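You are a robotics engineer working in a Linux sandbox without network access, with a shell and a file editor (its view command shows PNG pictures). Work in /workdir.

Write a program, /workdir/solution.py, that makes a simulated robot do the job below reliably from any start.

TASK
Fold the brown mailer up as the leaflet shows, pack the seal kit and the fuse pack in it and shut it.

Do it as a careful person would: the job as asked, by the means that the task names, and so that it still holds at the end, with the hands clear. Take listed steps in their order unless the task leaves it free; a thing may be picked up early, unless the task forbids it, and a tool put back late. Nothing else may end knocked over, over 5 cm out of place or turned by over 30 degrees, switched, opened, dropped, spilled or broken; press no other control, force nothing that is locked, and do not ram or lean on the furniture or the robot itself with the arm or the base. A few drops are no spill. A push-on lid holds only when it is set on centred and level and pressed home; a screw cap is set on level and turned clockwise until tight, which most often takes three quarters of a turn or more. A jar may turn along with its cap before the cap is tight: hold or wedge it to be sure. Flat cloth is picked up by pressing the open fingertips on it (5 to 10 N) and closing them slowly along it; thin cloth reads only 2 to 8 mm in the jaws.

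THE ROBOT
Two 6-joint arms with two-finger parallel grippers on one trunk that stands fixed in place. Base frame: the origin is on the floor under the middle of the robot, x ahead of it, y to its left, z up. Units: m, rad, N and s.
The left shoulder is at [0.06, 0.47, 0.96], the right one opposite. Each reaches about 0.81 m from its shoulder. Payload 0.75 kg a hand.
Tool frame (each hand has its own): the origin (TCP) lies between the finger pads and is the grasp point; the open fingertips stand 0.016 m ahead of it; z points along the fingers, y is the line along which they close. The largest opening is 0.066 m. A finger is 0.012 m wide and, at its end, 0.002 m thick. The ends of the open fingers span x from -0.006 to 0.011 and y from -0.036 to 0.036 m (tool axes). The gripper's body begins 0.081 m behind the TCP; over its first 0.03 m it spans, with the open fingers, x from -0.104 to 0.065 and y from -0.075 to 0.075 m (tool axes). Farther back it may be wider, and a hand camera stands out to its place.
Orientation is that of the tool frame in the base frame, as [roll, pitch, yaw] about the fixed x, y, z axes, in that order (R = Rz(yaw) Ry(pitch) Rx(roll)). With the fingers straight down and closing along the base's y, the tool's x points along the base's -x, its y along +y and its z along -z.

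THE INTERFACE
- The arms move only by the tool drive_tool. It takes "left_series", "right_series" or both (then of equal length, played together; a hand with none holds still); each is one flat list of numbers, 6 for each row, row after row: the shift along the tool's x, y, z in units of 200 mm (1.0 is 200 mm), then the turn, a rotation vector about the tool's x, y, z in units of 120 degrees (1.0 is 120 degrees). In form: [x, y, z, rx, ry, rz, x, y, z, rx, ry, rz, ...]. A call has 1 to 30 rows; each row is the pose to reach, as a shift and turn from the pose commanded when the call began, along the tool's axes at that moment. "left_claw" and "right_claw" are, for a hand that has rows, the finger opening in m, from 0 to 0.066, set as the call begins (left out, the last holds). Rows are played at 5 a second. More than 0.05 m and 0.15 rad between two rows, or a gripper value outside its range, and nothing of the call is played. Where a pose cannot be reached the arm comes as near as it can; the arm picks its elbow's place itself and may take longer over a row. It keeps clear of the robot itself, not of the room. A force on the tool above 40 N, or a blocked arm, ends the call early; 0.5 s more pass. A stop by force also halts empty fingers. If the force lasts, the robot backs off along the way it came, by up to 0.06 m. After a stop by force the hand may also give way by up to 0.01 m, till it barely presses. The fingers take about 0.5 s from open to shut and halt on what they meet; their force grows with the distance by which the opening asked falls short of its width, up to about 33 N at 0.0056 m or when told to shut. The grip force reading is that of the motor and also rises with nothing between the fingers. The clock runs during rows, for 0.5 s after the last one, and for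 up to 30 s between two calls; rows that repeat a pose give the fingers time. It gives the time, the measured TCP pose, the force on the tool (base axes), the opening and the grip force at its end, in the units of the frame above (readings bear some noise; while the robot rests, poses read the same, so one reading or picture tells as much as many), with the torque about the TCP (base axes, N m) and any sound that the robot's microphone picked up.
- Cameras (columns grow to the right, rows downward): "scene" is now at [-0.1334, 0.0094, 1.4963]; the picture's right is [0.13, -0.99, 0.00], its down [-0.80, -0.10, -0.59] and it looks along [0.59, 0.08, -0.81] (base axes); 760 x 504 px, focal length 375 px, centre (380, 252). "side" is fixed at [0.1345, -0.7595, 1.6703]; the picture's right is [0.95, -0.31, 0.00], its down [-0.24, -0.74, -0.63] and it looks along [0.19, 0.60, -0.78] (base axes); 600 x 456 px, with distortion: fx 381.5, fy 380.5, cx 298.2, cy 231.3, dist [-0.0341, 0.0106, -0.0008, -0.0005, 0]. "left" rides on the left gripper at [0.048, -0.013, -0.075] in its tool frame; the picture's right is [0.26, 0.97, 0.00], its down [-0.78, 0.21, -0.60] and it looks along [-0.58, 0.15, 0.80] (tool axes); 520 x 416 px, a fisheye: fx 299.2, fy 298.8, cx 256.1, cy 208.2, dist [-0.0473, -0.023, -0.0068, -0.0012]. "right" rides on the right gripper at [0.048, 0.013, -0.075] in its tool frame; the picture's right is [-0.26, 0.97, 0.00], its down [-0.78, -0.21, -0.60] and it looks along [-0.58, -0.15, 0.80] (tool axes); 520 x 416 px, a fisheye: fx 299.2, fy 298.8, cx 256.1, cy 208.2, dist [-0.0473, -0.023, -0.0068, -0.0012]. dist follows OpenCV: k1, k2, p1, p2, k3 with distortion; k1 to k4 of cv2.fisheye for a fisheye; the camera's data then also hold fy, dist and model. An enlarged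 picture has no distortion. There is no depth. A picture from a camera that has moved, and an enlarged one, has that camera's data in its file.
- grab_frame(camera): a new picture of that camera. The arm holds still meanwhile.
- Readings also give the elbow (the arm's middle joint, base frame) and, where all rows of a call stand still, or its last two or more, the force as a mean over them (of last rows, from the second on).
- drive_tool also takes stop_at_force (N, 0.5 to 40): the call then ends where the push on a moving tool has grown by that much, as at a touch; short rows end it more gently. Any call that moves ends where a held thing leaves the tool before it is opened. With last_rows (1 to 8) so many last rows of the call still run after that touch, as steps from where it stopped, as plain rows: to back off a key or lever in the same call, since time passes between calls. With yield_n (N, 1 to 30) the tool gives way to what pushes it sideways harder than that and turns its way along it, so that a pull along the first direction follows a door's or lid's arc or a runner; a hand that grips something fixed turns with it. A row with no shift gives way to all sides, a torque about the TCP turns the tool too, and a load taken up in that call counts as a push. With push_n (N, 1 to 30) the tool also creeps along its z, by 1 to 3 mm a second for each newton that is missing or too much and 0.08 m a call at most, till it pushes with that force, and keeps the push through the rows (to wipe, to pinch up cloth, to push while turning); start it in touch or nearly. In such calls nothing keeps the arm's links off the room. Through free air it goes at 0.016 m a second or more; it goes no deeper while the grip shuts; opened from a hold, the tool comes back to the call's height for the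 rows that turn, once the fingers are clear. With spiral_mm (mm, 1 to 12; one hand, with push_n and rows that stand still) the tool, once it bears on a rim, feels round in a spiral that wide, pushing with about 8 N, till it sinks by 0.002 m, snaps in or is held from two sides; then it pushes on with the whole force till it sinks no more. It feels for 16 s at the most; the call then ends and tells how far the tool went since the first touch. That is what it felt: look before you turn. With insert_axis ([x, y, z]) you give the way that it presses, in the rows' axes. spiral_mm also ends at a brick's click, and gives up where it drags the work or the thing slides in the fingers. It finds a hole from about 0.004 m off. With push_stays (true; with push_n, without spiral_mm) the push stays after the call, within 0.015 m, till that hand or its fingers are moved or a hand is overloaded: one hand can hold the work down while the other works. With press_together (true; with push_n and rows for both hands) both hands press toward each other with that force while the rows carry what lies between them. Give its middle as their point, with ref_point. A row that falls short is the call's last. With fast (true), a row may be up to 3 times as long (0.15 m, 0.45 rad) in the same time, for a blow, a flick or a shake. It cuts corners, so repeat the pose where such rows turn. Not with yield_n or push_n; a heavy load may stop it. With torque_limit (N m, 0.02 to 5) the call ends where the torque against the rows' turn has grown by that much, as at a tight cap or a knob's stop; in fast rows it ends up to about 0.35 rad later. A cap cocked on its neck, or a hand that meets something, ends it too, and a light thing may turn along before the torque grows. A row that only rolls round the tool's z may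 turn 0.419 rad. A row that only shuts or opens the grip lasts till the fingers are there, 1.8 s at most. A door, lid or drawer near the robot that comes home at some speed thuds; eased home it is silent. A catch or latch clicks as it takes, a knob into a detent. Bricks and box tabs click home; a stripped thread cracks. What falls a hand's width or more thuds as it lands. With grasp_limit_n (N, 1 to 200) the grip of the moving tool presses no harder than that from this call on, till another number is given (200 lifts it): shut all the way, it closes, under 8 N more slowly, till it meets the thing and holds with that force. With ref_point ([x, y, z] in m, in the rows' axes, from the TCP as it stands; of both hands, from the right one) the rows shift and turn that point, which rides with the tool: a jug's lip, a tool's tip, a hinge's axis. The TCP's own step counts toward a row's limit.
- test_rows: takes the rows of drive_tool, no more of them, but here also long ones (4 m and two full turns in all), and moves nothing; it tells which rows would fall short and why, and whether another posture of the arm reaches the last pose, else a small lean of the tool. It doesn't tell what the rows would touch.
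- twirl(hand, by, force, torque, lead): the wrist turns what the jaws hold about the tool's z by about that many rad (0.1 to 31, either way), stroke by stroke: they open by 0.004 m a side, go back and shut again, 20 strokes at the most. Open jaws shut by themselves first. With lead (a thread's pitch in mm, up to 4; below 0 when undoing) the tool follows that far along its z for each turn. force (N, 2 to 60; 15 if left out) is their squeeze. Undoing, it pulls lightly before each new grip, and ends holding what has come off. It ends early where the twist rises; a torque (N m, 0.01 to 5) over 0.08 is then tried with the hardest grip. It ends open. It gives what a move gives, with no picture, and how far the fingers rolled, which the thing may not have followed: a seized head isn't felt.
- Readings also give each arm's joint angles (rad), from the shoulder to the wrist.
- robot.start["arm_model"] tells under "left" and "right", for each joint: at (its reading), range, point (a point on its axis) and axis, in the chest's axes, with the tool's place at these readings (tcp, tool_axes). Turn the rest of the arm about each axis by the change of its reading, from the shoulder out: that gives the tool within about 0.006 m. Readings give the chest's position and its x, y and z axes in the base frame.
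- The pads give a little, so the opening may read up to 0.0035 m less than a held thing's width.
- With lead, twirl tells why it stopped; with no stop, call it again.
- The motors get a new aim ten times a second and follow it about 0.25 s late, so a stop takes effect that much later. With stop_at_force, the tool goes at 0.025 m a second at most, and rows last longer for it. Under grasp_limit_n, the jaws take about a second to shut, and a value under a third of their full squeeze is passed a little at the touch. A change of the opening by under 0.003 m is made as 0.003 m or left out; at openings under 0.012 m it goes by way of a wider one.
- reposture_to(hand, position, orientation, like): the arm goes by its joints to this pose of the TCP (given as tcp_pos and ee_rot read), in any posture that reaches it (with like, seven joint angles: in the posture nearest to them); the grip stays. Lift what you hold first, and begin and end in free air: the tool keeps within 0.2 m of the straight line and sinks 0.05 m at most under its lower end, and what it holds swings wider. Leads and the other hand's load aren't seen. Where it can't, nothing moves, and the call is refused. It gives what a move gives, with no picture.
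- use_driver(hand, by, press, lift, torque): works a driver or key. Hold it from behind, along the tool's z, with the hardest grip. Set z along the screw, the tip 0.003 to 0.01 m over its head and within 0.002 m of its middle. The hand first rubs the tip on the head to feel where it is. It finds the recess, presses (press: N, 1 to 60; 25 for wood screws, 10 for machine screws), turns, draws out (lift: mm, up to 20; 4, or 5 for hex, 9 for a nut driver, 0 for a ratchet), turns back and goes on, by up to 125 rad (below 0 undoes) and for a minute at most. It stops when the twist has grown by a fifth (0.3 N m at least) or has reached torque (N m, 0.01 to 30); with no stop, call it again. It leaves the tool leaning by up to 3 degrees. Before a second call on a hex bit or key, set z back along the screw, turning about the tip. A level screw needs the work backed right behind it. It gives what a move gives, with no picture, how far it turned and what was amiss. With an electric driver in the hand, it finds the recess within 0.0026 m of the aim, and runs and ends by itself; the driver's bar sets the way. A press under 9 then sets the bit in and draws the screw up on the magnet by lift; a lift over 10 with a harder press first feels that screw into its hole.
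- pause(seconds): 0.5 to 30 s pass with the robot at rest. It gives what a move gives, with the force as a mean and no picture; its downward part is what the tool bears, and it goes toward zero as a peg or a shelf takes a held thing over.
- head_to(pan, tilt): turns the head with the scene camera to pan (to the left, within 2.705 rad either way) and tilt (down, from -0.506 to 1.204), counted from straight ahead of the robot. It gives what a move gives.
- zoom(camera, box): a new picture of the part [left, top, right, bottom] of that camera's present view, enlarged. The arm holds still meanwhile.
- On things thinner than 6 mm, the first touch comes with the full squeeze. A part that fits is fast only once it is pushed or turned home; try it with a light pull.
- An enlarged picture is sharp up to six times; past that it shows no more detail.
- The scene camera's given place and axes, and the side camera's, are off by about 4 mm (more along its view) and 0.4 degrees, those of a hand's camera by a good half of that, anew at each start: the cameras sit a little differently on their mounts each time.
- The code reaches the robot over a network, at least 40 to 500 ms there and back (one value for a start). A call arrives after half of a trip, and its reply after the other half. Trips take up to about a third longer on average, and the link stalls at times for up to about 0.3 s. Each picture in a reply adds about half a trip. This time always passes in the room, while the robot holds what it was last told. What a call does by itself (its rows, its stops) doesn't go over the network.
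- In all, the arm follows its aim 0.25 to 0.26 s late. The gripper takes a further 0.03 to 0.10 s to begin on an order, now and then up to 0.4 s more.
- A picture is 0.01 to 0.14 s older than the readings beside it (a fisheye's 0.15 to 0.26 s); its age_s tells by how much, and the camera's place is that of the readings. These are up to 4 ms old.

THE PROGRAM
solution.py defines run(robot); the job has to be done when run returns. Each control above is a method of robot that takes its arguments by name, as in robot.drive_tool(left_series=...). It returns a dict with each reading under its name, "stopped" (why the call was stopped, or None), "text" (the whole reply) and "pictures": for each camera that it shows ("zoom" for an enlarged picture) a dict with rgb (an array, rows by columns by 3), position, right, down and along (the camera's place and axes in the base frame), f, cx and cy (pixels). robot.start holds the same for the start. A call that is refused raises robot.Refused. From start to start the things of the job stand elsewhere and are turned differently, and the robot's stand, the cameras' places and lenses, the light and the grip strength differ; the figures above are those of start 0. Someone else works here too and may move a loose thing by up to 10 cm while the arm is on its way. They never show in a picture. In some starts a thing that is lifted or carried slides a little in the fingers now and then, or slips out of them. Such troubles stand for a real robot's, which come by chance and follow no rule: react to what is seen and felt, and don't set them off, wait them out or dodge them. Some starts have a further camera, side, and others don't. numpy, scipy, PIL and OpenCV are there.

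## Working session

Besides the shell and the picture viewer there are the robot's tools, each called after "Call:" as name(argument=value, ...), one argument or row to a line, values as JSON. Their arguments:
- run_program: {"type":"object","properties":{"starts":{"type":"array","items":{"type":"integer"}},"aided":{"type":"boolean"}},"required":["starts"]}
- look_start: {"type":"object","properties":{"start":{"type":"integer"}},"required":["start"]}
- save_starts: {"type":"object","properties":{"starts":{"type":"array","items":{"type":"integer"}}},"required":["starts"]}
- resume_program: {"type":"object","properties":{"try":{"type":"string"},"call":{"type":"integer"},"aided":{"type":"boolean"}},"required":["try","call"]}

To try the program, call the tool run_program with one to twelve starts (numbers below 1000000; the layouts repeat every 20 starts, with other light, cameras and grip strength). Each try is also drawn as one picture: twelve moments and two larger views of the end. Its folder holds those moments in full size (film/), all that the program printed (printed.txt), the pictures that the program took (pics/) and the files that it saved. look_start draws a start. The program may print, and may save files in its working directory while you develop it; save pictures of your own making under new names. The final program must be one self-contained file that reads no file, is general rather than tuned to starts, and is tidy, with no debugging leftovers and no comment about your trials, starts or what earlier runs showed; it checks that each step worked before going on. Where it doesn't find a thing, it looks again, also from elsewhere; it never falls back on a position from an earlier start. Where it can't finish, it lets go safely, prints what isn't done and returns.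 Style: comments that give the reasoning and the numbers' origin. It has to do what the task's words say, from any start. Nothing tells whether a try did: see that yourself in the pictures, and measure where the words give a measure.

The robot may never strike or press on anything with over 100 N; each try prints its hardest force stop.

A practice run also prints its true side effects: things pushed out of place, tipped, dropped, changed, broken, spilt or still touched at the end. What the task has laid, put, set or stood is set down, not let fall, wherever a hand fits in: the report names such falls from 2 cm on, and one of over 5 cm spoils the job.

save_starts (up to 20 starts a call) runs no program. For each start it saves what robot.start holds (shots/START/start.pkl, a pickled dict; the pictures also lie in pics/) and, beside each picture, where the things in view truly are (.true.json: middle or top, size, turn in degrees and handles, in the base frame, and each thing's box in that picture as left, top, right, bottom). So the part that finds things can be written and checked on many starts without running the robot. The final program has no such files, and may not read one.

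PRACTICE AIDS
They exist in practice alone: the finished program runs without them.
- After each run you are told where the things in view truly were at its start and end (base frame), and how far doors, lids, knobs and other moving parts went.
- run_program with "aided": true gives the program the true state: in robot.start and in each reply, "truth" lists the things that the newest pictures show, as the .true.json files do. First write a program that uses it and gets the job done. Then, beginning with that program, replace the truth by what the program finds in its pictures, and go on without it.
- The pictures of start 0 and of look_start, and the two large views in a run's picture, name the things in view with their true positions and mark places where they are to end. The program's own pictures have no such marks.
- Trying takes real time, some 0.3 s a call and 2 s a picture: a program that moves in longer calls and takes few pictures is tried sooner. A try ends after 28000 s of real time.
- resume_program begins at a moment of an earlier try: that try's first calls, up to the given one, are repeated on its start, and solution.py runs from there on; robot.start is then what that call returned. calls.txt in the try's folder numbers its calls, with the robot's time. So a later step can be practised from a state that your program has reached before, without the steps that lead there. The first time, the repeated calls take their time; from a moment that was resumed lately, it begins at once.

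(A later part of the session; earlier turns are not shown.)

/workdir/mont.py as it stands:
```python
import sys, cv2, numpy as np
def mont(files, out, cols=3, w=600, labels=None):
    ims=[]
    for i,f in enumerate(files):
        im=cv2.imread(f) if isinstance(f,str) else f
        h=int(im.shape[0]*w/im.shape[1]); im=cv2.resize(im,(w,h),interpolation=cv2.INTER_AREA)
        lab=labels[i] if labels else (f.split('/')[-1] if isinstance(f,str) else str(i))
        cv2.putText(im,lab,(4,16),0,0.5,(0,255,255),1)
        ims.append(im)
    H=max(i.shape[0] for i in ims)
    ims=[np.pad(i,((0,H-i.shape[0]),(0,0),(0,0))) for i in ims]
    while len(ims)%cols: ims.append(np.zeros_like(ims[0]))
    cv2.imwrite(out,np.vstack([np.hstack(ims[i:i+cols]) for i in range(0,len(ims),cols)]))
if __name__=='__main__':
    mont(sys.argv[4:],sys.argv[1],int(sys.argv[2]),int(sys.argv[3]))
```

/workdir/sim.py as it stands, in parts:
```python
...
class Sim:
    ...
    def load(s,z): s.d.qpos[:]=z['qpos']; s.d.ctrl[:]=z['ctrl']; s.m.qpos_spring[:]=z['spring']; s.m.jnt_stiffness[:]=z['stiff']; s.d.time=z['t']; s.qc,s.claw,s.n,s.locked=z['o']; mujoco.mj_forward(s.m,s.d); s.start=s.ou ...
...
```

```bash
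cd /workdir; cat src/*.py
```

```text
"""Fold the brown mailer as the leaflet shows, pack the seal kit and the fuse pack, and shut it."""
import cv2
import numpy as np
from scipy.spatial.transform import Rotation

# Lengths are in mm and angles in degrees throughout, except for joint angles (rad) and for what
# goes to or comes from the robot (m, rad).
TABLE = 740.0
SIDE = {'left': 1, 'right': -1}
OTHER = {'left': 'right', 'right': 'left'}
X, Y, Z = np.eye(3)


class Failed(Exception):
    """A step that cannot be finished."""


def sin(a):
    return np.sin(np.radians(a))


def cos(a):
    return np.cos(np.radians(a))


def unit(v):
    v = np.asarray(v, float)
    return v / (np.linalg.norm(v, axis=-1, keepdims=True) + 1e-12)


def rot(axis, angle):
    """Rotation matrix about a unit axis."""
    x, y, z = axis
    K = np.array([[0, -z, y], [z, 0, -x], [-y, x, 0]])
    return np.eye(3) + sin(angle) * K + (1 - cos(angle)) * K @ K


def steps(first, last, most):
    """Evenly spaced values from first to last, at most so far apart."""
    return np.linspace(first, last, int(np.ceil(abs(last - first) / most)) + 1)


# ---------------------------------------------------------------------------------------------
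# The arms
# ---------------------------------------------------------------------------------------------
# Link lengths as in robot.start["arm_model"]. Poses are those of the point between the
# fingertips, which stands TIP ahead of the TCP, since all folding is done with the very tips.
UPPER_X, UPPER_Z, FOREARM, HAND, TIP = 59.55, 300.0, 300.0, 216.0, 16.0
Q_MIN = np.array([-3.05, -1.81, 0.27, -3.05, -1.83, -3.05])
Q_MAX = np.array([3.05, 1.21, 3.05, 3.05, 2.18, 3.05])
OPEN = 66.0
DOWN = np.diag([-1.0, 1.0, -1.0])
# The joints, identified from command minus reading: the lag from dry friction (rad), the sag
# (rad for each mm of the hand's lever about the joint) and the stiffness (N mm/rad).
FRICTION = np.array([2.5, 14.8, 7.0, 3.5, 3.5, 3.0]) * 1e-3
SAG = np.array([0, 42, 25, 90, 45, 0]) * 1e-6
STIFFNESS = np.array([65, 250, 250, 20, 55, 20]) * 1e3


def shoulder(hand):
    return np.array([60.0, 470.0 * SIDE[hand], 960.0])


def chain(hand, q):
    """Fingertip position, tool axes, and each joint's axis and a point on it."""
    a = np.degrees(q)
    waist = rot(Z, a[0])
    elbow = shoulder(hand) + waist @ rot(Y, a[1]) @ [UPPER_X, 0, UPPER_Z]
    fore = waist @ rot(Y, a[1] + a[2]) @ rot(Z, a[3])
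    wrist = elbow + FOREARM * fore[:, 2]
    R = fore @ rot(Y, a[4]) @ rot(Z, a[5])
    axes = np.array([Z, waist[:, 1], waist[:, 1], fore[:, 2], fore[:, 1], R[:, 2]])
    points = np.array([shoulder(hand), shoulder(hand), elbow, wrist, wrist, wrist])
    return wrist + HAND * R[:, 2], R, axes, points


def solve(hand, p, R, near=None):
    """Joint angles for a pose, elbow up; with near, the wrist posture closest to those angles."""
    d = p - HAND * R[:, 2] - shoulder(hand)
    upper, bent, reach = np.hypot(UPPER_X, UPPER_Z), np.arctan2(UPPER_X, UPPER_Z), np.linalg.norm(d)
    rise = np.arccos(np.clip((upper**2 + reach**2 - FOREARM**2) / (2 * upper * reach), -1, 1))
    bend = np.arccos(np.clip((reach**2 - upper**2 - FOREARM**2) / (2 * upper * FOREARM), -1, 1))
    arm = [np.arctan2(d[1], d[0]), np.arctan2(np.hypot(d[0], d[1]), d[2]) - rise - bent, bend + bent]
    M = (rot(Z, np.degrees(arm[0])) @ rot(Y, np.degrees(arm[1] + arm[2]))).T @ R
    both = [np.array(arm + [np.arctan2(s * M[1, 2], s * M[0, 2]), s * np.arccos(np.clip(M[2, 2], -1, 1)),
                            np.arctan2(s * M[2, 1], -s * M[2, 0])]) for s in (1, -1)]
    if near is None:
        return both[0]
    return near + min(((q - near + np.pi) % (2 * np.pi) - np.pi for q in both), key=lambda d: abs(d).sum())


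class Arm:
    """One arm's state. True joint angles are the readings plus a constant offset."""

    def __init__(self, hand, reply):
        self.hand = hand
        self.offset = np.zeros(6)
        self.sense = np.zeros(6)
        self.read(reply)
        self.adopt(self.reading)

    def read(self, reply):
        s = -SIDE[self.hand]
        rough = np.array(reply[self.hand + '_joint angles'])[[0, 1, 3, 4, 5, 6]] * [s, 1, 1, s, 1, s]
        R = Rotation.from_euler('xyz', reply[self.hand + '_ee_rot']).as_matrix()
        self.reading = solve(self.hand, 1000 * np.array(reply[self.hand + '_tcp_pos']) + TIP * R[:, 2], R, rough)
        self.width = 1000 * reply[self.hand + '_gripper_width']

    def adopt(self, command):
        """Take over a command that the robot has set by itself."""
        self.command, self.goal, self.force = command, self.reading, np.zeros(3)

    def pose(self):
        return chain(self.hand, self.reading + self.offset)[:2]

    def aim(self):
        return chain(self.hand, self.goal + self.offset)[:2]

    def lead(self, q, force):
        """The command that brings the soft joints to q and has the fingertips push with a force."""
        self.sense = np.clip(self.sense + (q - self.goal) / 0.001, -1, 1)
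        self.goal, self.force = q, force
        tip, R, axes, points = chain(self.hand, q)
        lever = np.cross(axes, points[3] + 100 * R[:, 2] - points)[:, 2]
        return q + SAG * lever + FRICTION * self.sense + np.cross(axes, tip - points) @ force / STIFFNESS


class Arms:
    """Moves the fingertips through true poses, making up for offsets, friction and sag."""

    def __init__(self, robot):
        self.robot = robot
        self.arm = {hand: Arm(hand, robot.start) for hand in SIDE}

    def __getitem__(self, hand):
        return self.arm[hand]

    def note(self, reply):
        for arm in self.arm.values():
            arm.read(reply)
        return reply

    def wait(self, seconds):
        self.note(self.robot.pause(seconds=seconds))

    def reposture(self, hand, p, R):
        """Go to a pose by the robot's own path; this also makes its command known exactly."""
        q, s = solve(hand, p, R), -SIDE[hand]
        self.note(self.robot.reposture_to(
            hand=hand, position=((p - TIP * R[:, 2]) / 1000).tolist(),
            orientation=Rotation.from_matrix(R).as_euler('xyz').tolist(),
            like=np.insert(q * [s, 1, 1, s, 1, s], 2, 0).tolist()))
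        self.arm[hand].adopt(q)

    def plan(self, paths, speed, swing):
        """Rows of (joint angles, force) for each hand, through its waypoints (p, R[, force])."""
        rows = {hand: [(self.arm[hand].goal, self.arm[hand].force)] for hand in paths}
        count = max(map(len, paths.values()))
        for i in range(count):
            legs, n = {}, 1
            for hand, path in paths.items():
                offset = self.arm[hand].offset
                p, R, force = (*path[min(i, len(path) - 1)], np.zeros(3))[:3]
                q0, force0 = rows[hand][-1]
                p0, R0 = chain(hand, q0 + offset)[:2]
                turn, dq = Rotation.from_matrix(R0.T @ R).as_rotvec(), solve(hand, p, R) - offset - q0
                legs[hand] = p0, p - p0, R0, turn, q0, dq, force0, force - force0
                # Five rows a second, each under the limit of 0.15 rad.
                n = max(n, np.linalg.norm(p - p0) * 5 / speed, np.linalg.norm(turn) / 0.115)
                if i in swing:
                    way = [chain(hand, q0 + dq * t)[:2] for t in np.linspace(0, 1, 7)]
                    for (pa, Ra), (pb, Rb) in zip(way, way[1:]):
                        n = max(n, 6 * np.linalg.norm(pb - pa) * 5 / speed, abs(dq).max() / 0.25,
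                                6 * Rotation.from_matrix(Ra.T @ Rb).magnitude() / 0.115)
            n = int(np.ceil(n - 1e-3))
            times = [(k + 1) / n for k in range(n)]
            if i == count - 1 and speed > 45:
                times[-1:] = [1 - 0.25 / n, 1]  # ease in, or the soft joints overshoot
            for hand, (p0, dp, R0, turn, q0, dq, force0, dforce) in legs.items():
                offset = self.arm[hand].offset
                for t in times:
                    R = R0 @ Rotation.from_rotvec(turn * t).as_matrix()
                    q = q0 + dq * t if i in swing else solve(hand, p0 + dp * t, R, rows[hand][-1][0] + offset) - offset
                    if (q < Q_MIN).any() or (q > Q_MAX).any():
                        raise Failed('a pose is out of the %s arm\'s reach' % hand)
                    rows[hand].append((q, force0 + dforce * t))
        return {hand: r[1:] for hand, r in rows.items()}

    def move(self, paths, speed=120, swing=(), claws=None, dwell=0, **options):
        """Follow the waypoints in straight lines; the legs listed in swing go by the joints.

        Returns whether the move ran to its end."""
        rows = {hand: r + r[-1:] * dwell for hand, r in self.plan(paths, speed, swing).items()}
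        for first in range(0, max(map(len, rows.values())), 30):
            call = dict(options, **{hand + '_claw': w / 1000 for hand, w in (claws or {}).items()})
            for hand in rows:
                arm, series = self.arm[hand], []
                p0, R0 = chain(hand, arm.command)[:2]
                for q, force in rows[hand][first:first + 30]:
                    arm.command = np.clip(arm.lead(q, force), Q_MIN - 0.01, Q_MAX + 0.01)
                    p, R = chain(hand, arm.command)[:2]
                    series += (R0.T @ (p - p0 - TIP * (R[:, 2] - R0[:, 2])) / 200).tolist()
                    series += (Rotation.from_matrix(R0.T @ R).as_rotvec(degrees=True) / 120).tolist()
                call[hand + '_series'] = series
            if self.note(self.robot.drive_tool(**call))['stopped']:
                for hand in rows:
                    self.arm[hand].adopt(self.arm[hand].reading)
                return False
        return True


# ---------------------------------------------------------------------------------------------
# The mailer
# ---------------------------------------------------------------------------------------------
# Its frame: u from the middle of the floor toward the lid, v to the left, w up from the table.
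# The panels were measured on rectified pictures of the flat blank. Each has its parent, the way
# it points when flat, its crease's distance from the middle, and its outline, whose last side is
# the crease. A fold angle is 0 when flat and 90 in the finished box.
THICK = 2.8
WALL, END, SIDE_WALL, HEIGHT, LID, WING = 59.0, 95.0, 98.2, 63.0, 114.5, 87.0
EAR_OUTLINE = [(62, 95), (62, 146), (66, 150), (104, 150), (117.5, 125), (120, 95)]
WING_OUTLINE = [(123.5, 87), (125, 96), (130, 106), (138, 115), (148, 124), (160, 133), (173, 140.5),
                (211, 140.5), (229.5, 87)]
TUCK_HALF = [(236.5, 81.5), (270.5, 81.5), (279, 80), (286, 75), (291, 68), (292.5, 59.5)]


def blank_panels():
    def band(u0, u1, v):
        return [(u0, v), (u1, v), (u1, -v), (u0, -v)]

    panels = {'floor': (None, X, 0, band(-WALL, WALL, SIDE_WALL)),
              'front': ('floor', -X, WALL, band(-WALL, -122, END)),
              'back': ('floor', X, WALL, band(WALL, 122, END)),
              'lid': ('back', X, 122, band(122, 236.5, WING)),
              'tuck': ('lid', X, 236.5, TUCK_HALF + [(u, -v) for u, v in TUCK_HALF[::-1]])}
    for side, s in SIDE.items():
        for name, parent, outline in (
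                ('front ear', 'front', [(-u, v) for u, v in EAR_OUTLINE]),
                ('back ear', 'back', EAR_OUTLINE),
                ('wing', 'lid', WING_OUTLINE),
                ('outer', 'floor', np.fliplr(band(SIDE_WALL, 161.3, 60.5))),
                ('top', side + ' outer', np.fliplr(band(161.3, 168.1, 56.5))),
                ('inner', side + ' top', [(56, 168.1), (53.5, 229), (-53.5, 229), (-56, 168.1)])):
            panels[side + ' ' + name] = (parent, s * Y, outline[0][1], np.array(outline) * [1, s])
    return {name: (parent, way, crease, np.array(outline, float))
            for name, (parent, way, crease, outline) in panels.items()}


PANELS = blank_panels()


def placements(state):
    """For each panel, the rotation and shift that take its flat (u, v, w) to the base frame."""
    placed = {'floor': (rot(Z, state['yaw']), np.array([state['x'], state['y'], TABLE]))}
    for name, (parent, way, crease, _) in PANELS.items():
        if parent:
            R, t = placed[parent]
            fold, pivot = rot((way[1], -way[0], 0), state[name]), way * crease + Z * THICK / 2
            placed[name] = R @ fold, t + R @ (pivot - fold @ pivot)
    return placed


# ---------------------------------------------------------------------------------------------
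# The job
# ---------------------------------------------------------------------------------------------
# Hand poses are written for the left hand in the mailer's frame and mirrored for the right.
# In DOWN the jaws close along v and the gripper's bulky side faces the lid; in TURNED it faces
# the robot.
TURNED = rot(Z, 180) @ DOWN
# Where the mailer is folded: both arms reach all round it, clear of the deck and the leaflet.
WORK_PLACE = {'x': 410.0, 'y': 0.0, 'yaw': 0.0}


def outward(angle, A=TURNED):
    """The attitude A with the hand's body leaning out to its own side."""
    return rot(X, -angle) @ A


def nearward(angle, A=DOWN):
    """The attitude A with the hand's body leaning toward the robot."""
    return rot(Y, -angle) @ A


class Job:
    def __init__(self, robot):
        self.robot = robot
        self.arms = Arms(robot)
        self.state = {}

    def at(self, hand, point, A, shift=0, force=(0, 0, 0), state=None):
        """A waypoint; the middle between the fingertips is shifted from the point along the jaws."""
        state, mirror = state or self.state, np.diag([1, SIDE[hand], 1])
        F = rot(Z, state['yaw']) @ mirror
        return F @ (point + A[:, 1] * shift) + [state['x'], state['y'], TABLE], F @ A @ mirror, F @ force

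    def tip(self, hand, shift=0):
        """Where the point of such a waypoint has got to."""
        p, R = self.arms[hand].pose()
        p = p - R[:, 1] * shift * SIDE[hand] - [self.state['x'], self.state['y'], TABLE]
        return p @ rot(Z, self.state['yaw']) * [1, SIDE[hand], 1]

    def go(self, hand, *path, claw=None, **options):
        return self.arms.move({hand: path}, claws=None if claw is None else {hand: claw}, **options)

    def within_reach(self, hand, p, R):
        """R, leant toward the shoulder as far as is needed to reach p with the elbow well bent."""
        across = unit(np.cross(p - shoulder(hand), Z))
        for lean in range(0, 60, 2):
            leant = rot(across, lean) @ R
            if np.linalg.norm(p - HAND * leant[:, 2] - shoulder(hand)) < 562:
                break
        return leant

    def hold_down(self, hand, u, v, A):
        """Press the floor on the table with the shut fingertips."""
        p, R, _ = self.at(hand, (u, v, THICK + 2), A)
        R = self.within_reach(hand, p, R)
        self.go(hand, (p + 80 * Z, R), (p + 6 * Z, R), swing=[0], claw=0, speed=180)
        self.go(hand, (p + Z, R), (p, R, -17 * Z), speed=12)

    def withdraw(self, hand, back=0, up=0):
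        """Draw back along the fingers, then go up."""
        p, R = self.arms[hand].aim()
        p = p - back * R[:, 2]
        return [(p + min(up, 3) * Z, R), (p + up * Z, R)]

    def park(self, hand, back=0, up=0):
        way = self.withdraw(hand, back, up)
        self.go(hand, *way, (np.array([380, 290 * SIDE[hand], TABLE + 130]), way[-1][1]), speed=200)

    def pry(self, hand, A, finger, hinge, way, radius, angle, dwell=0):
        """Lift a flat flap by friction: push on its edge toward its crease and rise along its arc."""
        hinge, shift = np.array(hinge, float), -finger * OPEN / 2
        edge = hinge + way * radius
        self.go(hand, self.at(hand, edge + 6 * way + 70 * Z, A, shift), self.at(hand, edge + 6 * way + 5 * Z, A, shift),
                swing=[0], claw=OPEN, speed=180)
        self.go(hand, self.at(hand, edge + 4 * way - Z, A, shift, -Z), speed=12)
        edge[2] = self.tip(hand, shift)[2]
        self.go(hand, self.at(hand, edge, A, shift, -3 * way), self.at(hand, edge, A, shift, -7 * way), speed=8)
        hinge = self.tip(hand, shift) - way * radius
        self.go(hand, *[self.at(hand, hinge + radius * (way * cos(a) + Z * sin(a)), A, shift, -7 * way * cos(a))
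                        for a in steps(0, angle, 230 / radius)[1:]], speed=21, dwell=dwell)
        self.go(hand, self.at(hand, edge + 15 * way + radius * sin(angle) * Z, A, shift), speed=45)

    def fork(self, hand, angle, tilt, width, v=85, r=50, state=None):
        """Jaws round the back wall's end, through its ear, with one fingertip behind the wall."""
        wall = rot(Y, -angle)
        A = wall @ rot(Z, -35 * np.clip((angle - 10) / 45, 0, 1)) @ outward(90 - tilt, DOWN)
        return self.at(hand, wall @ [r, v, -THICK / 2] + [WALL, 0, THICK / 2], A, -width / 2, state=state)

    def raise_back(self):
        ear = {hand: np.linalg.norm(self.at(hand, (110, 200, 0), DOWN)[0] - shoulder(hand)) for hand in SIDE}
        hand = min(ear, key=ear.get)
        self.hold_down(OTHER[hand], 20, 65, outward(12, DOWN))
        self.pry(hand, outward(5, DOWN), 1, (80, END, 0), Y, 55, 32)
        self.look('pried')
        self.go(hand, self.fork(hand, 30, 42, 40, v=170, r=45), self.fork(hand, 3, 42, 40, v=160, r=35), claw=40)
        self.go(hand, self.fork(hand, 3, 42, 40, v=140, r=35), self.fork(hand, 16, 42, 40, v=122, r=40),
                self.fork(hand, 7, 42, 40, v=100, r=45), self.fork(hand, 14, 42, 40, v=95), self.fork(hand, 20, 35, 40, v=82),
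                self.fork(hand, 30, 26, 40, v=82), speed=35)
        self.look('under')
        self.go(hand, self.fork(hand, 50, 12, 18, v=82), claw=18)
        self.go(hand, self.fork(hand, 56, 3, THICK, v=82), claw=0, dwell=2)
        self.look('pinched')
        self.park(OTHER[hand], up=15)
        first = dict(self.state)
        way = [self.fork(hand, a, 0, THICK, v=82) for a in steps(65, 100, 12)]
        for t in steps(0.25, 1, 0.25):
            state = {k: first[k] + t * (WORK_PLACE[k] - first[k]) for k in WORK_PLACE}
            way.append(self.fork(hand, 100, 0, THICK, v=82, state=state))
        self.go(hand, *way, speed=70)
        self.look('moved')
        self.hold_down(OTHER[hand], -45, 30, nearward(35))
        self.go(hand, *[self.fork(hand, a, -19 * (a - 100) / 52, 14, v=82) for a in steps(100, 152, 7)], claw=14)
        self.arms.wait(6)
        self.look('over')
        self.go(hand, *[self.fork(hand, a, -19 * max(0, a - 100) / 52, 14, v=82) for a in steps(139, 88, 13)],
                self.fork(hand, 88, 0, 14, v=170, r=60))
        self.park(hand)
        self.park(OTHER[hand], up=60)
        self.look('back')
```

```bash
cd /workdir; cat sim.py
```

```text
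"""Local stand-in for the robot (my own rough model)."""
import sys,json,glob,pickle,time,mujoco,os
for f in('a_base','b_arm','c_mailer'): exec(open(f'/workdir/src/{f}.py').read())
LONG={'front':'front wall','back':'back wall','lid':'lid','tuck':'tuck flap'}
for s_ in SIDE:
    for a_,b_ in(('front ear',)*2,('back ear',)*2,('wing','lid wing'),('outer','outer wall'),('top','wall top'),('inner','inner wall')): LONG[s_+' '+a_]=s_+' '+b_
V=lambda v:' '.join('%.6g'%x for x in np.ravel(v)); M=lambda v:V(np.array(v,float)/1000)
ITEMS={'seal kit':(125,52,19),'fuse pack':(110,48,18)}
def layout(st):
    T={}
    for f in glob.glob(f'/workdir/shots/{st%20}/pics/*.true.json'):
        for t in json.load(open(f))['things']: T.setdefault(t['name'],t)
    return T
def build(st,P):
    T=layout(st); m=T['brown mailer']; psi=m['yaw']+90; meshes=[]
    def mesh(pts): meshes.append(f'<mesh name="m{len(meshes)}" vertex="{M(pts)}"/>'); return f'm{len(meshes)-1}'
    def panel(n):
        par,way,cr,o=PANELS[n]; area=cv2.contourArea(o.astype(np.float32))
        c=f'name="{n}" mass="{area*0.5e-6}" friction="{P["card"]}" contype="2" conaffinity="3" rgba=".85 .65 .42 1"'
        g=f'<geom type="box" pos="{M([*o.mean(0),THICK/2])}" size="{M([*np.abs(o-o.mean(0)).min(0),THICK/2])}" {c}/>' if len(o)==4 else f'<geom type="mesh" mesh="{mesh([[*p,z] for p in o for z in(0,THICK)])}" {c}/>'
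        k=P['k']*np.linalg.norm(o[0]-o[-1])/1000
        j=f'<joint name="{n}" pos="{M(way*cr+Z*THICK/2)}" axis="{V(np.cross(way,Z))}" stiffness="{k}" damping="{k*0.02}" armature="3e-5" range="-90 175"/>' if par else '<freejoint name="floor"/>'
        pos='' if par else f'pos="{m["centre"][0]} {m["centre"][1]} 0.74" euler="0 0 {psi}"'
        return f'<body name="{n}" {pos}>{j}{g}'+''.join(panel(c) for c in PANELS if PANELS[c][0]==n)+'</body>'
    def arm(h):
        K=STIFFNESS/1000; J=lambda i,ax:f'<joint name="{h}{i}" axis="{ax}" damping="{K[i]*0.1}" armature="{K[i]*0.002}" frictionloss="{K[i]*FRICTION[i]}" solimpfriction="0.99 0.99 0.001" solreffriction="0.005 1"/>'
        ct='contype="4" conaffinity="11"' if h=='left' else 'contype="8" conaffinity="7"'
        G=lambda n,x:f'<geom name="{h}:{n}" {x} {ct} mass="0.05" friction="{P["finger"]}" rgba=".2 .2 .22 1"/>'
        box=lambda n,lo,hi:G(n,f'type="box" pos="{M((np.array(lo)+hi)/2+[0,0,HAND])}" size="{M((np.array(hi)-lo)/2)}"')
        fing=''.join(f'<body gravcomp="1"><joint name="{h}f{s}" type="slide" axis="0 {s} 0" damping="60" armature="0.2"/>'+G(f'finger{s}',f'type="mesh" condim="4" mesh="{mesh([[x*w,s*y,HAND-d] for d,w,ys in((0,6,(0,2)),(4,7,(0,3.5)),(63,28,(10,26)),(88,20,(10,26))) for x in(1,-1) for y in ys])}"')+'</body>' for s in(1,-1))
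        hand=box('rail',(-30,-75,-116),(25,75,-91))+box('motor',(-25,-25,-200),(25,25,-116))+box('d405',(-115,-22,-151),(-60,22,-106))+box('mount',(-60,-15,-151),(-25,15,-125))+box('fish',(40,-13*SIDE[h]-11,-110),(65,-13*SIDE[h]+11,-86))
        return f'''<body pos="{M(shoulder(h))}" gravcomp="1">{J(0,"0 0 1")}{J(1,"0 1 0")}{G("upper",f'type="box" pos="0.01 0 .16" size=".03 .035 .16"')}
<body pos="{M([UPPER_X,0,UPPER_Z])}" gravcomp="1">{J(2,"0 1 0")}{J(3,"0 0 1")}{G("fore",'type="box" pos="0 0 .15" size=".022 .035 .16"')}
<body pos="0 0 .3" gravcomp="1">{J(4,"0 1 0")}{J(5,"0 0 1")}{hand}{fing}</body></body></body>'''
    lf=[max(.6,m['centre'][0]+.305)+.045,m['centre'][1]+.07,.872]
    items=''.join(f'<body name="{n}" pos="{T[n]["centre"][0]} {T[n]["centre"][1]} {0.74+s[2]/2000}" euler="0 0 {T[n]["yaw"]}"><freejoint name="{n}"/><geom name="{n}" type="box" size="{M(np.array(s)/2)}" mass="0.04" friction="0.5" contype="1" conaffinity="3" rgba="{c} 1"/></body>' for (n,s),c in zip(ITEMS.items(),('.15 .35 .7','.95 .75 .15')))
    body=panel('floor')+arm('left')+arm('right')
    act=''.join(f'<position joint="{h}{i}" kp="{STIFFNESS[i]/1000}"/>' for h in SIDE for i in range(6))+''.join(f'<position joint="{h}f{s}" kp="11800" forcerange="-{P["grip"]} {P["grip"]}"/>' for h in SIDE for s in(1,-1))
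    return f'''<mujoco><option timestep="0.002" integrator="implicitfast" cone="elliptic" impratio="10" iterations="30" tolerance="1e-7"><flag multiccd="enable"/></option>
<default><geom solref="0.005 1" solimp="0.99 0.998 0.001"/></default><asset>{''.join(meshes)}</asset><worldbody>
<geom name="table" type="plane" pos="0.5 0 0.74" size=".39 .6 .1" friction="{P['table']}" contype="1" conaffinity="3" rgba=".33 .3 .3 1"/>
<geom name="deck" type="box" pos="0 0 0.823" size=".18 .6 .01" contype="1" conaffinity="3" rgba=".28 .27 .27 1"/>
<geom name="leaflet" type="box" pos="{V(lf)}" xyaxes="{V(rot(Y,18)[:,:2].T)}" size=".002 .21 .139" contype="1" conaffinity="3" rgba="1 .95 .88 1"/>
{items}{body}</worldbody><equality>{''.join(f'<joint joint1="{h}f1" joint2="{h}f-1" solref="0.005 1" solimp="0.99 0.99 0.001"/>' for h in SIDE)}</equality><actuator>{act}</actuator></mujoco>'''
class Sim:
    class Refused(Exception): pass
    def __init__(s,st,**P):
        s.P=P={'card':.5,'finger':.8,'table':.55,'k':1.,'set':1.,'grip':30,'off':0,**P}; s.m=m=mujoco.MjModel.from_xml_string(build(st,P)); s.d=d=mujoco.MjData(m)
        real=pickle.load(open(f'/workdir/shots/{st%20}/start.pkl','rb')); s.rng=np.random.default_rng(st)
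        s.ix={h:[m.joint(f'{h}{i}').qposadr[0] for i in range(6)] for h in SIDE}; s.names=[n for n in PANELS if n!='floor']; s.hx=[m.joint(n).qposadr[0] for n in s.names]
        s.off={h:s.rng.normal(size=6)*[.015,.015,.015,.04,.04,.04]*P['off'] for h in SIDE}
        s.qc={h:Arm(h,real).reading for h in SIDE}; s.claw={h:.033 for h in SIDE}; s.n=0; s.film=[]; s.locked=set(); s.touch={}; s.view=None
        for i,h in enumerate(SIDE):
            d.qpos[s.ix[h]]=s.qc[h]+s.off[h]; d.ctrl[6*i:6*i+6]=s.target(h)
            for k in(1,-1): d.joint(f'{h}f{k}').qpos=.033
        d.ctrl[12:]=.033; s.gn=[m.geom(i).name for i in range(m.ngeom)]; s.faces={}; s.run(0.2); s.start=s.out()
        s.cam=dict(position=np.array([-0.1356,0,1.4944]),along=np.array([np.cos(.95),0,-np.sin(.95)]),right=np.array([0,-1.,0]),f=375.,cx=380.,cy=252.); s.cam['down']=np.cross(s.cam['along'],s.cam['right'])
    def save(s): return dict(qpos=s.d.qpos.copy(),ctrl=s.d.ctrl.copy(),spring=s.m.qpos_spring.copy(),stiff=s.m.jnt_stiffness.copy(),t=s.d.time,o=(dict(s.qc),dict(s.claw),s.n,set(s.locked)))
    def load(s,z): s.d.qpos[:]=z['qpos']; s.d.ctrl[:]=z['ctrl']; s.m.qpos_spring[:]=z['spring']; s.m.jnt_stiffness[:]=z['stiff']; s.d.time=z['t']; s.qc,s.claw,s.n,s.locked=z['o']; mujoco.mj_forward(s.m,s.d); s.start=s.out()
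    def target(s,h):
        q=s.qc[h]; tip,R,A,O=chain(h,q); return q-SAG*np.cross(A,O[3]+100*R[:,2]-O)[:,2]+s.off[h]
    def run(s,T):
        m,d=s.m,s.d; c0=d.ctrl[:12].copy(); c1=np.r_[s.target('left'),s.target('right')]; n=max(1,int(round(T/0.04))); cl=np.repeat([s.claw['left'],s.claw['right']],2)
        for i in range(n):
            d.ctrl[:12]=c0+(c1-c0)*(i+1)/n; d.ctrl[12:]+=np.clip(cl-d.ctrl[12:],-.0027,.0027)
            if i>20 and abs(d.qvel).max()<0.05: d.time+=0.04
            else: mujoco.mj_step(m,d,20)
            a=np.degrees(d.qpos[s.hx]); r=np.degrees(m.qpos_spring[s.hx]); e=a-r; sg=np.sign(e); f=s.P['set']
            for e0,c,rate in((13,.55*f,1),(7.3,.63*f,.008)):
                r=r+rate*sg*np.maximum(0,abs(a-r)-e0-(1/c-1)*abs(r))*c
            m.qpos_spring[s.hx]=np.radians(r)
        for h in SIDE:
            b=d.body(h+' inner'); f=d.body('floor'); p=f.xmat.reshape(3,3).T@(b.xpos+b.xmat.reshape(3,3)@[0,.229*SIDE[h],.0014]-f.xpos)*1000
            if h not in s.locked and abs(p[1]*SIDE[h]-91.3)<1.2 and p[2]<6 and d.joint(h+' inner').qpos>1:
                s.locked.add(h); print('   click',h)
                for k in(' outer',' top',' inner'): j=m.joint(h+k); m.qpos_spring[j.qposadr]=np.pi/2; j.stiffness=3
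        F={h:np.zeros(3) for h in SIDE}; w=np.zeros(6)
        for i in range(d.ncon):
            c=d.contact[i]; a,b=s.gn[c.geom1],s.gn[c.geom2]
            if ':' in a+b or {a,b}&{'leaflet','deck'} or({a,b}&set(ITEMS) and 'table' not in(a,b)):
                mujoco.mj_contactForce(m,d,i,w); f=c.frame.reshape(3,3).T@w[:3]
                for g,k in((a,-1),(b,1)):
                    if ':' in g: F[g.split(':')[0]]+=k*f
                if 'finger' not in a+b or {a,b}&{'leaflet','deck'}: s.touch[a+'/'+b]=max(s.touch.get(a+'/'+b,0),round(float(w[0]),1))
        s.F=F
        if s.view: s.film.append((s.n+1,d.qpos.copy()))
        return max(np.linalg.norm(f) for f in F.values())
    def state(s):
        f=s.d.body('floor'); R=f.xmat.reshape(3,3)
        return dict(x=f.xpos[0]*1000,y=f.xpos[1]*1000,yaw=np.degrees(np.arctan2(R[1,0],R[0,0])),**dict(zip(s.names,np.degrees(s.d.qpos[s.hx]))))
    def out(s,stopped=None,pics={}):
        d=s.d; r={'stopped':stopped,'pictures':pics,'time':d.time,'text':''}; s.n+=1
        if s.touch: print('   touch',s.n,s.touch); s.touch={}
        for h in SIDE:
            q=d.qpos[s.ix[h]]-s.off[h]; p,R=chain(h,q)[:2]; g=-SIDE[h]
            r[h+'_tcp_pos']=(p-TIP*R[:,2])/1000; r[h+'_ee_rot']=Rotation.from_matrix(R).as_euler('xyz'); r[h+'_joint angles']=np.insert(q*[g,1,1,g,1,g],2,0); r[h+'_gripper_width']=max(0,2*d.joint(h+'f1').qpos[0])
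        T=[]
        for n,b in(('brown mailer','floor'),*((k,k) for k in ITEMS)):
            R=d.body(b).xmat.reshape(3,3); T.append(dict(name=n,centre=d.body(b).xpos.round(3).tolist(),yaw=round(np.degrees(np.arctan2(R[1,0],R[0,0]))-90*(b=='floor'),1),tilt=round(np.degrees(np.arccos(min(1,R[2,2]))))))
        for n in s.names: T.append(dict(name='brown mailer '+LONG[n],now=round(float(np.degrees(d.joint(n).qpos[0])),1),pivot=d.joint(n).xanchor.round(3).tolist()))
        r['truth']=T; return r
    def drive_tool(s,**k):
        H=[h for h in SIDE if h+'_series' in k]; rows={}; warn=set(); lim=3 if k.get('fast') else 1
        for h in H:
            p0,R0=chain(h,s.qc[h])[:2]; p0=p0-TIP*R0[:,2]; pp,RR=p0,R0; q=s.qc[h]; rows[h]=[]
            for r in np.reshape(k[h+'_series'],(-1,6)):
                p=p0+R0@r[:3]*200; R=R0@Rotation.from_rotvec(r[3:]*120,degrees=True).as_matrix(); q1=solve(h,p+TIP*R[:,2],R,q)
                if np.linalg.norm(p-pp)>50*lim or Rotation.from_matrix(RR.T@R).magnitude()>0.15*lim: raise s.Refused('row too long %.1f %.3f'%(np.linalg.norm(p-pp),Rotation.from_matrix(RR.T@R).magnitude()))
                if q1[4]<0.2: warn.add(h+' singular')
                if abs(q1-q).max()>0.4: warn.add(h+' jump')
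                pp,RR,q=p,R,q1; rows[h].append(q)
            assert len(rows[h])<=30
            if h+'_claw' in k: s.claw[h]=k[h+'_claw']/2 if k[h+'_claw']>0 else -0.002
        if warn: print('   WARN',s.n+1,warn)
        stop=None
        for i in range(len(rows[h])):
            for h in H: s.qc[h]=rows[h][i]
            F=s.run(0.2)
            if F>35:
                stop='force'; print('   STOP',s.n+1,'row',i,{h:f.round() for h,f in s.F.items()})
                for h in SIDE: s.qc[h]=s.d.qpos[s.ix[h]]-s.off[h]
                break
        s.run(0.8); return s.out(stop)
    def reposture_to(s,hand,position,orientation,like=None):
        R=Rotation.from_euler('xyz',orientation).as_matrix(); q=solve(hand,np.array(position)*1000+TIP*R[:,2],R); q0=s.qc[hand]
        for t in np.linspace(0,1,8): s.qc[hand]=q0+(q-q0)*t; s.run(0.2)
        s.run(0.8); return s.out()
    def pause(s,seconds): s.run(seconds+0.3); return s.out()
    def head_to(s,pan,tilt): return s.out()
    def grab_frame(s,camera): s.d.time+=0.5; return s.out(pics={camera:dict(s.cam,rgb=s.render(s.cam,760,504))})
    def zoom(s,camera,box):
        l,t,r,b=box; k=min(760/(r-l),504/(b-t)); c=dict(s.cam,f=375*k,cx=(380-l)*k,cy=(252-t)*k); s.d.time+=0.5
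        return s.out(pics={'zoom':dict(c,rgb=s.render(c,int((r-l)*k),int((b-t)*k)))})
    def polys(s,g):
        if g not in s.faces:
            from scipy.spatial import ConvexHull
            m=s.m; k=m.geom_dataid[g]
            P=m.mesh_vert[m.mesh_vertadr[k]:][:m.mesh_vertnum[k]].astype(float) if m.geom_type[g]==7 else np.array([[x,y,z] for x in(1,-1) for y in(1,-1) for z in((0,-1) if m.geom_type[g]==0 else(1,-1))])*m.geom_size[g]
            F=[]
            for e in ConvexHull(P).equations:
                if any(n@e[:3]>0.9999 for _,n in F): continue
                Q=P[abs(P@e[:3]+e[3])<2e-5]; c=Q-Q.mean(0); a=c[0]; F.append((Q[np.argsort(np.arctan2(c@np.cross(e[:3],a),c@a))],e[:3]))
            s.faces[g]=F
        return s.faces[g]
    def render(s,c,W,H,lines=False):
        im=np.full((H,W,3),170,np.uint8); zb=np.zeros((H,W),np.float32); C=np.array([c['right'],c['down'],c['along']]); L=unit([-.3,.25,1])
        for g in range(s.m.ngeom):
            if lines and s.gn[g].split(':')[-1] in('upper',): continue
            R=s.d.geom_xmat[g].reshape(3,3); t=C@(s.d.geom_xpos[g]-c['position'])
            for Q,n in s.polys(g):
                P=Q@(C@R).T+t; nc=C@R@n; k=nc@P[0]
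                if k>=-1e-6: continue
                if P[:,2].min()<0.05:
                    O=[]
                    for a,b in zip(P,np.roll(P,-1,0)):
                        if a[2]>=.05: O.append(a)
                        if (a[2]<.05)!=(b[2]<.05): O.append(a+(b-a)*(.05-a[2])/(b[2]-a[2]))
                    if not O: continue
                    P=np.array(O)
                uv=P[:,:2]/P[:,2:]*c['f']+[c['cx']-.5,c['cy']-.5]; x0,y0=np.maximum(0,np.floor(uv.min(0))).astype(int); x1,y1=np.minimum([W,H],np.ceil(uv.max(0))+1).astype(int)
                if x1<=x0 or y1<=y0: continue
                gx=np.arange(x0,x1,dtype=np.float32)[None]; gy=np.arange(y0,y1,dtype=np.float32)[:,None]; dist=None; mid=uv.mean(0)
                for a,b in zip(uv,np.roll(uv,-1,0)):
                    e=unit([a[1]-b[1],b[0]-a[0]]); e*=np.sign(e@(mid-a)); dd=float(e[0])*(gx-float(a[0]))+float(e[1])*(gy-float(a[1])); dist=dd if dist is None else np.minimum(dist,dd)
                iz=(float(nc[0]/k/c['f'])*(gx+.5-float(c['cx']))+float(nc[2]/k))+float(nc[1]/k/c['f'])*(gy+.5-float(c['cy'])); mk=(dist>0)&(iz>zb[y0:y1,x0:x1])
                col=s.m.geom_rgba[g,:3]*255*(0.62+0.38*(R@n)@L)*(2 if lines and ':' in s.gn[g] else 1)
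                zb[y0:y1,x0:x1][mk]=iz[mk]; im[y0:y1,x0:x1][mk]=col
                if lines: im[y0:y1,x0:x1][mk&(dist<0.6)]=col*0.5
        return im if lines else cv2.GaussianBlur(im,(0,0),0.7)
    def sheet(s,out,az=180,el=30,at=(0,0,60),span=420,n=12,cols=4,calls=None,W=360,H=270):
        F=[f for f in s.film if not calls or calls[0]<=f[0]<=calls[1]]; q=s.d.qpos.copy(); ims=[]
        for i in np.linspace(0,len(F)-1,n).round().astype(int):
            s.d.qpos[:]=F[i][1]; mujoco.mj_kinematics(s.m,s.d); a=-np.array([cos(az)*cos(el),sin(az)*cos(el),sin(el)]); r=unit(np.cross(a,Z))
            c=dict(position=s.d.body('floor').xpos+np.array(at)/1000-a*0.6,along=a,right=r,down=np.cross(a,r),f=W*600/span,cx=W/2,cy=H/2)
            im=s.render(c,W,H,True); cv2.putText(im,str(F[i][0]),(3,14),0,.5,(255,255,0)); ims.append(im)
        s.d.qpos[:]=q; mujoco.mj_kinematics(s.m,s.d); cv2.imwrite(out,np.vstack([np.hstack(ims[i:i+cols]) for i in range(0,n,cols)])[:,:,::-1])
```

```bash
cd /workdir; cat loc.py over.py; cat dev.py; cat last.sh
```

```text
"""loc.py start from_snapshot steps... [-v az,el,span,first,last,n,z] [k=v]"""
import sys,glob,pickle,time,traceback
from sim import Sim
A=sys.argv[1:]; st=int(A[0]); P={a.split('=')[0]:float(a.split('=')[1]) for a in A if '=' in a}; view=A[A.index('-v')+1] if '-v' in A else None
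G={}; exec(''.join(open(f).read() for f in sorted(glob.glob('src/*.py')))+open('over.py').read(),G)
s=Sim(st,**P); s.view=view
if P.get('clear',1) and A[1]=='-':
    for n,y in(('seal kit',.4),('fuse pack',-.4)): s.d.joint(n).qpos[:2]=.5,y
if A[1]!='-': s.load(pickle.load(open(f'tmp/snap_{st}_{A[1]}.pkl','rb')))
s.n=0; j=G['Job'](G['Spy'](s)); j.look('begin'); t=time.time()
for h in j.arms.arm: j.arms[h].command=s.qc[h]
try:
    for a in A[2:]:
        if a=='-v': break
        if '=' in a: continue
        f,*args=a.split(':'); getattr(j,f)(*args)
        if not P: pickle.dump(s.save(),open(f'tmp/snap_{st}_{a}.pkl','wb'))
except Exception: print(traceback.format_exc()[-600:])
print('real %.0fs'%(time.time()-t))
if view:
    v=[float(x) for x in view.split(',')]; s.sheet('tmp/a.png',v[0],v[1],(0,v[7] if len(v)>7 else 0,v[6] if len(v)>6 else 70),v[2],int(v[5]) if len(v)>5 else 12,calls=v[3:5] or None)
# ---- dev overlay: truth instead of vision
LONG={'front':'front wall','back':'back wall','lid':'lid','tuck':'tuck flap'}
for s_ in SIDE:
    for a_,b_ in(('front ear',)*2,('back ear',)*2,('wing','lid wing'),('outer','outer wall'),('top','wall top'),('inner','inner wall')): LONG[s_+' '+a_]=s_+' '+b_
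TR={}; LAST={}
def remember(r):
    TR.update({t['name'].replace('brown mailer ',''):t for t in r.get('truth',[])}); LAST['n']=LAST.get('n',-1)+1; LAST['t']=r.get('time',LAST.get('t'))
    if r.get('stopped'): print('STOP',LAST['n'],r['stopped'][:90])
    for k in r:
        if 'reach' in k or 'body' in k or 'sound' in k or 'heard' in k: print('  >',LAST['n'],k,str(r[k])[:100])
    return r
class Spy:
    def __init__(s,robot): s.r=robot; s.start=remember(robot.start); s.Refused=robot.Refused
    def __getattr__(s,n): return lambda **k:remember(getattr(s.r,n)(**k))
def true_state():
    m=TR['brown mailer']; psi=m['yaw']+90
    if 'left outer wall' in TR and 'right outer wall' in TR:
        d=np.array(TR['left outer wall']['pivot'])-TR['right outer wall']['pivot']; psi+=np.clip(np.degrees(np.arctan2(-d[0],d[1]))-psi,-.5,.5)
    return dict(x=m['centre'][0]*1000,y=m['centre'][1]*1000,yaw=psi,**{n:TR.get(l,{}).get('now',0.) for n,l in LONG.items()})
def brief(st): return '%.0f %.0f %.1f | '%(st['x'],st['y'],st['yaw'])+' '.join('%s=%.0f'%(''.join(w[0] for w in n.split()) if ' ' in n else n,st[n]) for n in LONG if abs(st[n]-LAST.get('st',{}).get(n,0))>1.5)
def tell(s,tag):
    st=true_state(); print(LAST['n'],'%.0fs'%LAST['t'],tag,brief(st),'tilt %s'%TR['brown mailer']['tilt'] if TR['brown mailer']['tilt'] else '','w',*[round(s.arms[h].width) for h in SIDE],'e',*[round(np.linalg.norm(s.arms[h].pose()[0]-s.arms[h].aim()[0])) for h in SIDE])
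    LAST['st']={n:st[n] if abs(st[n]-LAST.get('st',{}).get(n,0))>1.5 else LAST.get('st',{}).get(n,0) for n in LONG}
def look(s,tag=''):
    tell(s,tag); s.state=true_state()
Job.look=look; Job.tell=tell
import numpy as np, cv2, json, pickle, glob
from scipy.spatial.transform import Rotation as Rot
from mont import mont
def load(path):
    path=path.replace('.png','').replace('.json','')
    p=json.load(open(path+'.json')); p['rgb']=cv2.imread(path+'.png')[:,:,::-1].copy(); return p
def project(p,P):
    P=np.asarray(P,float); d=P-np.array(p['position'])
    x=d@np.array(p['right']); y=d@np.array(p['down']); z=d@np.array(p['along'])
    m=p.get('model'); f=p['f']; fy=p.get('fy',f)
    if m=='fisheye':
        r=np.hypot(x,y)+1e-12; th=np.arctan2(r,z); k=p['dist']; t2=th*th
        td=th*(1+t2*(k[0]+t2*(k[1]+t2*(k[2]+t2*k[3])))); td=np.where(th>1.25,9,td); a=x/r*td; b=y/r*td
    else:
        a=x/z; b=y/z
        if m=='radial':
            k1,k2,p1,p2,k3=p['dist']; r2=a*a+b*b; g=1+r2*(k1+r2*(k2+r2*k3))
            a,b=a*g+2*p1*a*b+p2*(r2+2*a*a), b*g+p1*(r2+2*b*b)+2*p2*a*b
    return np.stack([p['cx']+f*a,p['cy']+fy*b],-1)
def ray(p,uv):
    uv=np.asarray(uv,float).reshape(-1,1,2); f=p['f']; K=np.array([[f,0,p['cx']],[0,p.get('fy',f),p['cy']],[0,0,1]])
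    m=p.get('model')
    if m=='fisheye': n=cv2.fisheye.undistortPoints(uv,K,np.array(p['dist']))
    else: n=cv2.undistortPoints(uv,K,np.array(p.get('dist',[0,0,0,0,0]),float))
    n=n.reshape(-1,2)
    d=n[:,:1]*np.array(p['right'])+n[:,1:]*np.array(p['down'])+np.array(p['along'])
    return d/np.linalg.norm(d,axis=1,keepdims=True)
def onz(p,uv,z):
    d=ray(p,uv); o=np.array(p['position']); return o+d*((z-o[2])/d[:,2:])
def rect(p,x0,x1,y0,y1,z,res,c=(0,0),yaw=0):
    X,Y=np.meshgrid(np.arange(x1,x0,-res),np.arange(y1,y0,-res),indexing='ij')
    cs,sn=np.cos(yaw),np.sin(yaw)
    P=np.stack([c[0]+cs*X-sn*Y,c[1]+sn*X+cs*Y,np.full_like(X,z)],-1)
    uv=project(p,P).astype(np.float32)
    return cv2.remap(p['rgb'],uv[...,0],uv[...,1],cv2.INTER_LINEAR)
def grid(im,x1,y1,res,step=0.05):
    im=im.copy(); H,W=im.shape[:2]
    for x in np.arange(np.floor(x1/step)*step,x1-H*res,-step):
        r=int(round((x1-x)/res)); cv2.line(im,(0,r),(W,r),(0,255,0),1); cv2.putText(im,'%.2f'%x,(0,r-2),0,0.4,(0,255,255))
    for y in np.arange(np.floor(y1/step)*step,y1-W*res,-step):
        c=int(round((y1-y)/res)); cv2.line(im,(c,0),(c,H),(0,255,0),1); cv2.putText(im,'%.2f'%y,(c+2,10),0,0.4,(0,255,255))
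    return im
def save(f,im): cv2.imwrite(f,im[:,:,::-1] if im.ndim==3 else im)
#!/bin/bash
# last.sh cols width [first] [count] : montage of the newest run's pictures
cd /workdir; date; D=${D:-$(ls -d runs/* | sort -V | tail -1)}; echo $D
python mont.py tmp/a.png ${1:-3} ${2:-520} $(ls $D/pics/*.png | grep -v /000_ | sort -V | tail -n +${3:-1} | head -${4:-24})
```

View /workdir/start0/pics/000_scene.png

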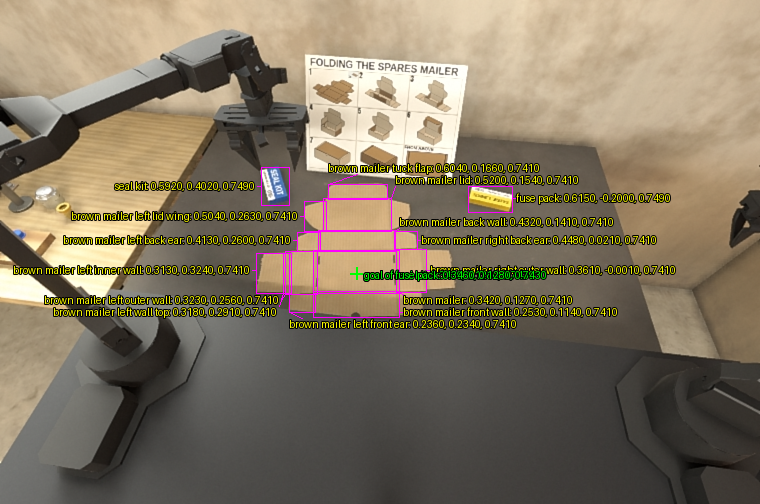

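```bash
cd /workdir; ls tmp | head -100; ls runs; nproc; free -g; python - <<'E'
import json,glob
for st in range(20):
    T={}
    for f in glob.glob(f'shots/{st}/pics/*.true.json'):
        for t in json.load(open(f))['things']: T.setdefault(t['name'],t)
    m=T['brown mailer']
    print(st,m['centre'][:2],round(m['yaw']+90),[ (T[n]['centre'][:2],round(T[n]['yaw'])) for n in('seal kit','fuse pack')], [n for n in T if 'mailer' not in n and n not in ('seal kit','fuse pack')], len(glob.glob(f'shots/{st}/pics/*side.png')))
E
```

```text
a.png
b.png
err.pkl
002_start0
003_start6
004_start6
005_start6
006_start6
007_start14
007_start6
007_start9
008_start0
008_start14
008_start6
009_start6
010_start6
011_start6
012_start6
013_start6
014_start6
015_start6
016_start6
017_start6
018_start6
019_start6
020_start6
2
               total        used        free      shared  buff/cache   available
Mem:               3           0           3           0           0           3
Swap:              0           0           0
0 [0.342, 0.127] 8 [([0.592, 0.402], -153), ([0.615, -0.2], 79)] [] 1
1 [0.298, -0.002] -24 [([0.359, 0.281], -19), ([0.522, -0.251], -89)] ['leaflet'] 1
2 [0.313, 0.0] -19 [([0.562, 0.228], -3), ([0.493, -0.415], 44)] ['bolt holder', 'dipstick stand'] 1
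3 [0.366, 0.125] 30 [([0.358, 0.451], 67), ([0.369, -0.286], -44)] [] 1
4 [0.33, 0.01] 26 [([0.354, 0.376], 33), ([0.53, -0.116], -173)] [] 1
5 [0.34, -0.038] -19 [([0.382, 0.306], -161), ([0.386, -0.385], 60)] [] 1
6 [0.343, -0.005] 7 [([0.539, 0.279], 55), ([0.5, -0.23], -88)] [] 1
7 [0.255, 0.046] -3 [([0.406, 0.366], -92), ([0.429, -0.212], -117)] [] 1
8 [0.254, -0.029] 24 [([0.517, 0.317], 60), ([0.529, -0.331], 45)] [] 1
9 [0.305, 0.026] 3 [([0.524, 0.311], -143), ([0.54, -0.284], -165)] [] 1
10 [0.287, -0.03] 4 [([0.477, 0.238], -106), ([0.519, -0.291], 26)] [] 1
11 [0.266, 0.01] -28 [([0.43, 0.32], 166), ([0.39, -0.283], -93)] [] 1
12 [0.288, 0.045] 19 [([0.411, 0.334], -50), ([0.569, -0.243], -163)] ['leaflet'] 1
13 [0.322, -0.071] -24 [([0.513, 0.271], 22), ([0.477, -0.379], 128)] [] 1
14 [0.329, 0.047] -8 [([0.545, 0.277], 99), ([0.546, -0.152], -3)] [] 1
15 [0.281, 0.03] -33 [([0.475, 0.332], 13), ([0.377, -0.275], 151)] [] 1
16 [0.274, 0.038] -2 [([0.419, 0.271], -175), ([0.56, -0.213], 98)] [] 1
17 [0.266, -0.059] 1 [([0.507, 0.209], -45), ([0.466, -0.397], -132)] [] 1
18 [0.326, 0.144] -9 [([0.476, 0.375], 82), ([0.485, -0.337], 172)] [] 1
19 [0.33, -0.055] -20 [([0.551, 0.283], -20), ([0.49, -0.304], 56)] [] 1
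```

```bash
cd /workdir; python loc.py 6 - raise_back -v 160,30,600
```

```text
0 0s begin 343 -5 7.1 |   w 66 66 e 0 0
7 18s pried 343 -5 7.0 | lbe=13  w 66 0 e 1 2
   WARN 8 {'left jump'}
9 26s under 343 -5 7.0 | back=27 lid=-4 lbe=19  w 40 0 e 11 2
   touch 11 {'right:d405/right wing': 1.6, 'lid/right:d405': 0.5}
11 29s pinched 346 -4 5.3 | back=53 lid=1 lbe=0 lw=-25 rw=-8  w 3 0 e 12 2
13 36s moved 395 -9 -5.2 | front=3 back=93 lid=5 lw=-28 rw=-0 tilt 3 w 3 0 e 4 0
   STOP 14 row 13 {'left': array([-2., 12., 13.]), 'right': array([ -9., -28.,  23.])}
   touch 14 {'right:d405/tuck': 36.8}
STOP 14 force
   touch 15 {'right:d405/tuck': 20.9}
Traceback (most recent call last):
  File "/workdir/loc.py", line 16, in <module>
    f,*args=a.split(':'); getattr(j,f)(*args)
                          ~~~~~~~~~~~~^^^^^^^
  File "<string>", line 374, in raise_back
  File "<string>", line 303, in go
  File "<string>", line 193, in move
  File "<string>", line 185, in plan
Failed: a pose is out of the left arm's reach

real 5s
```

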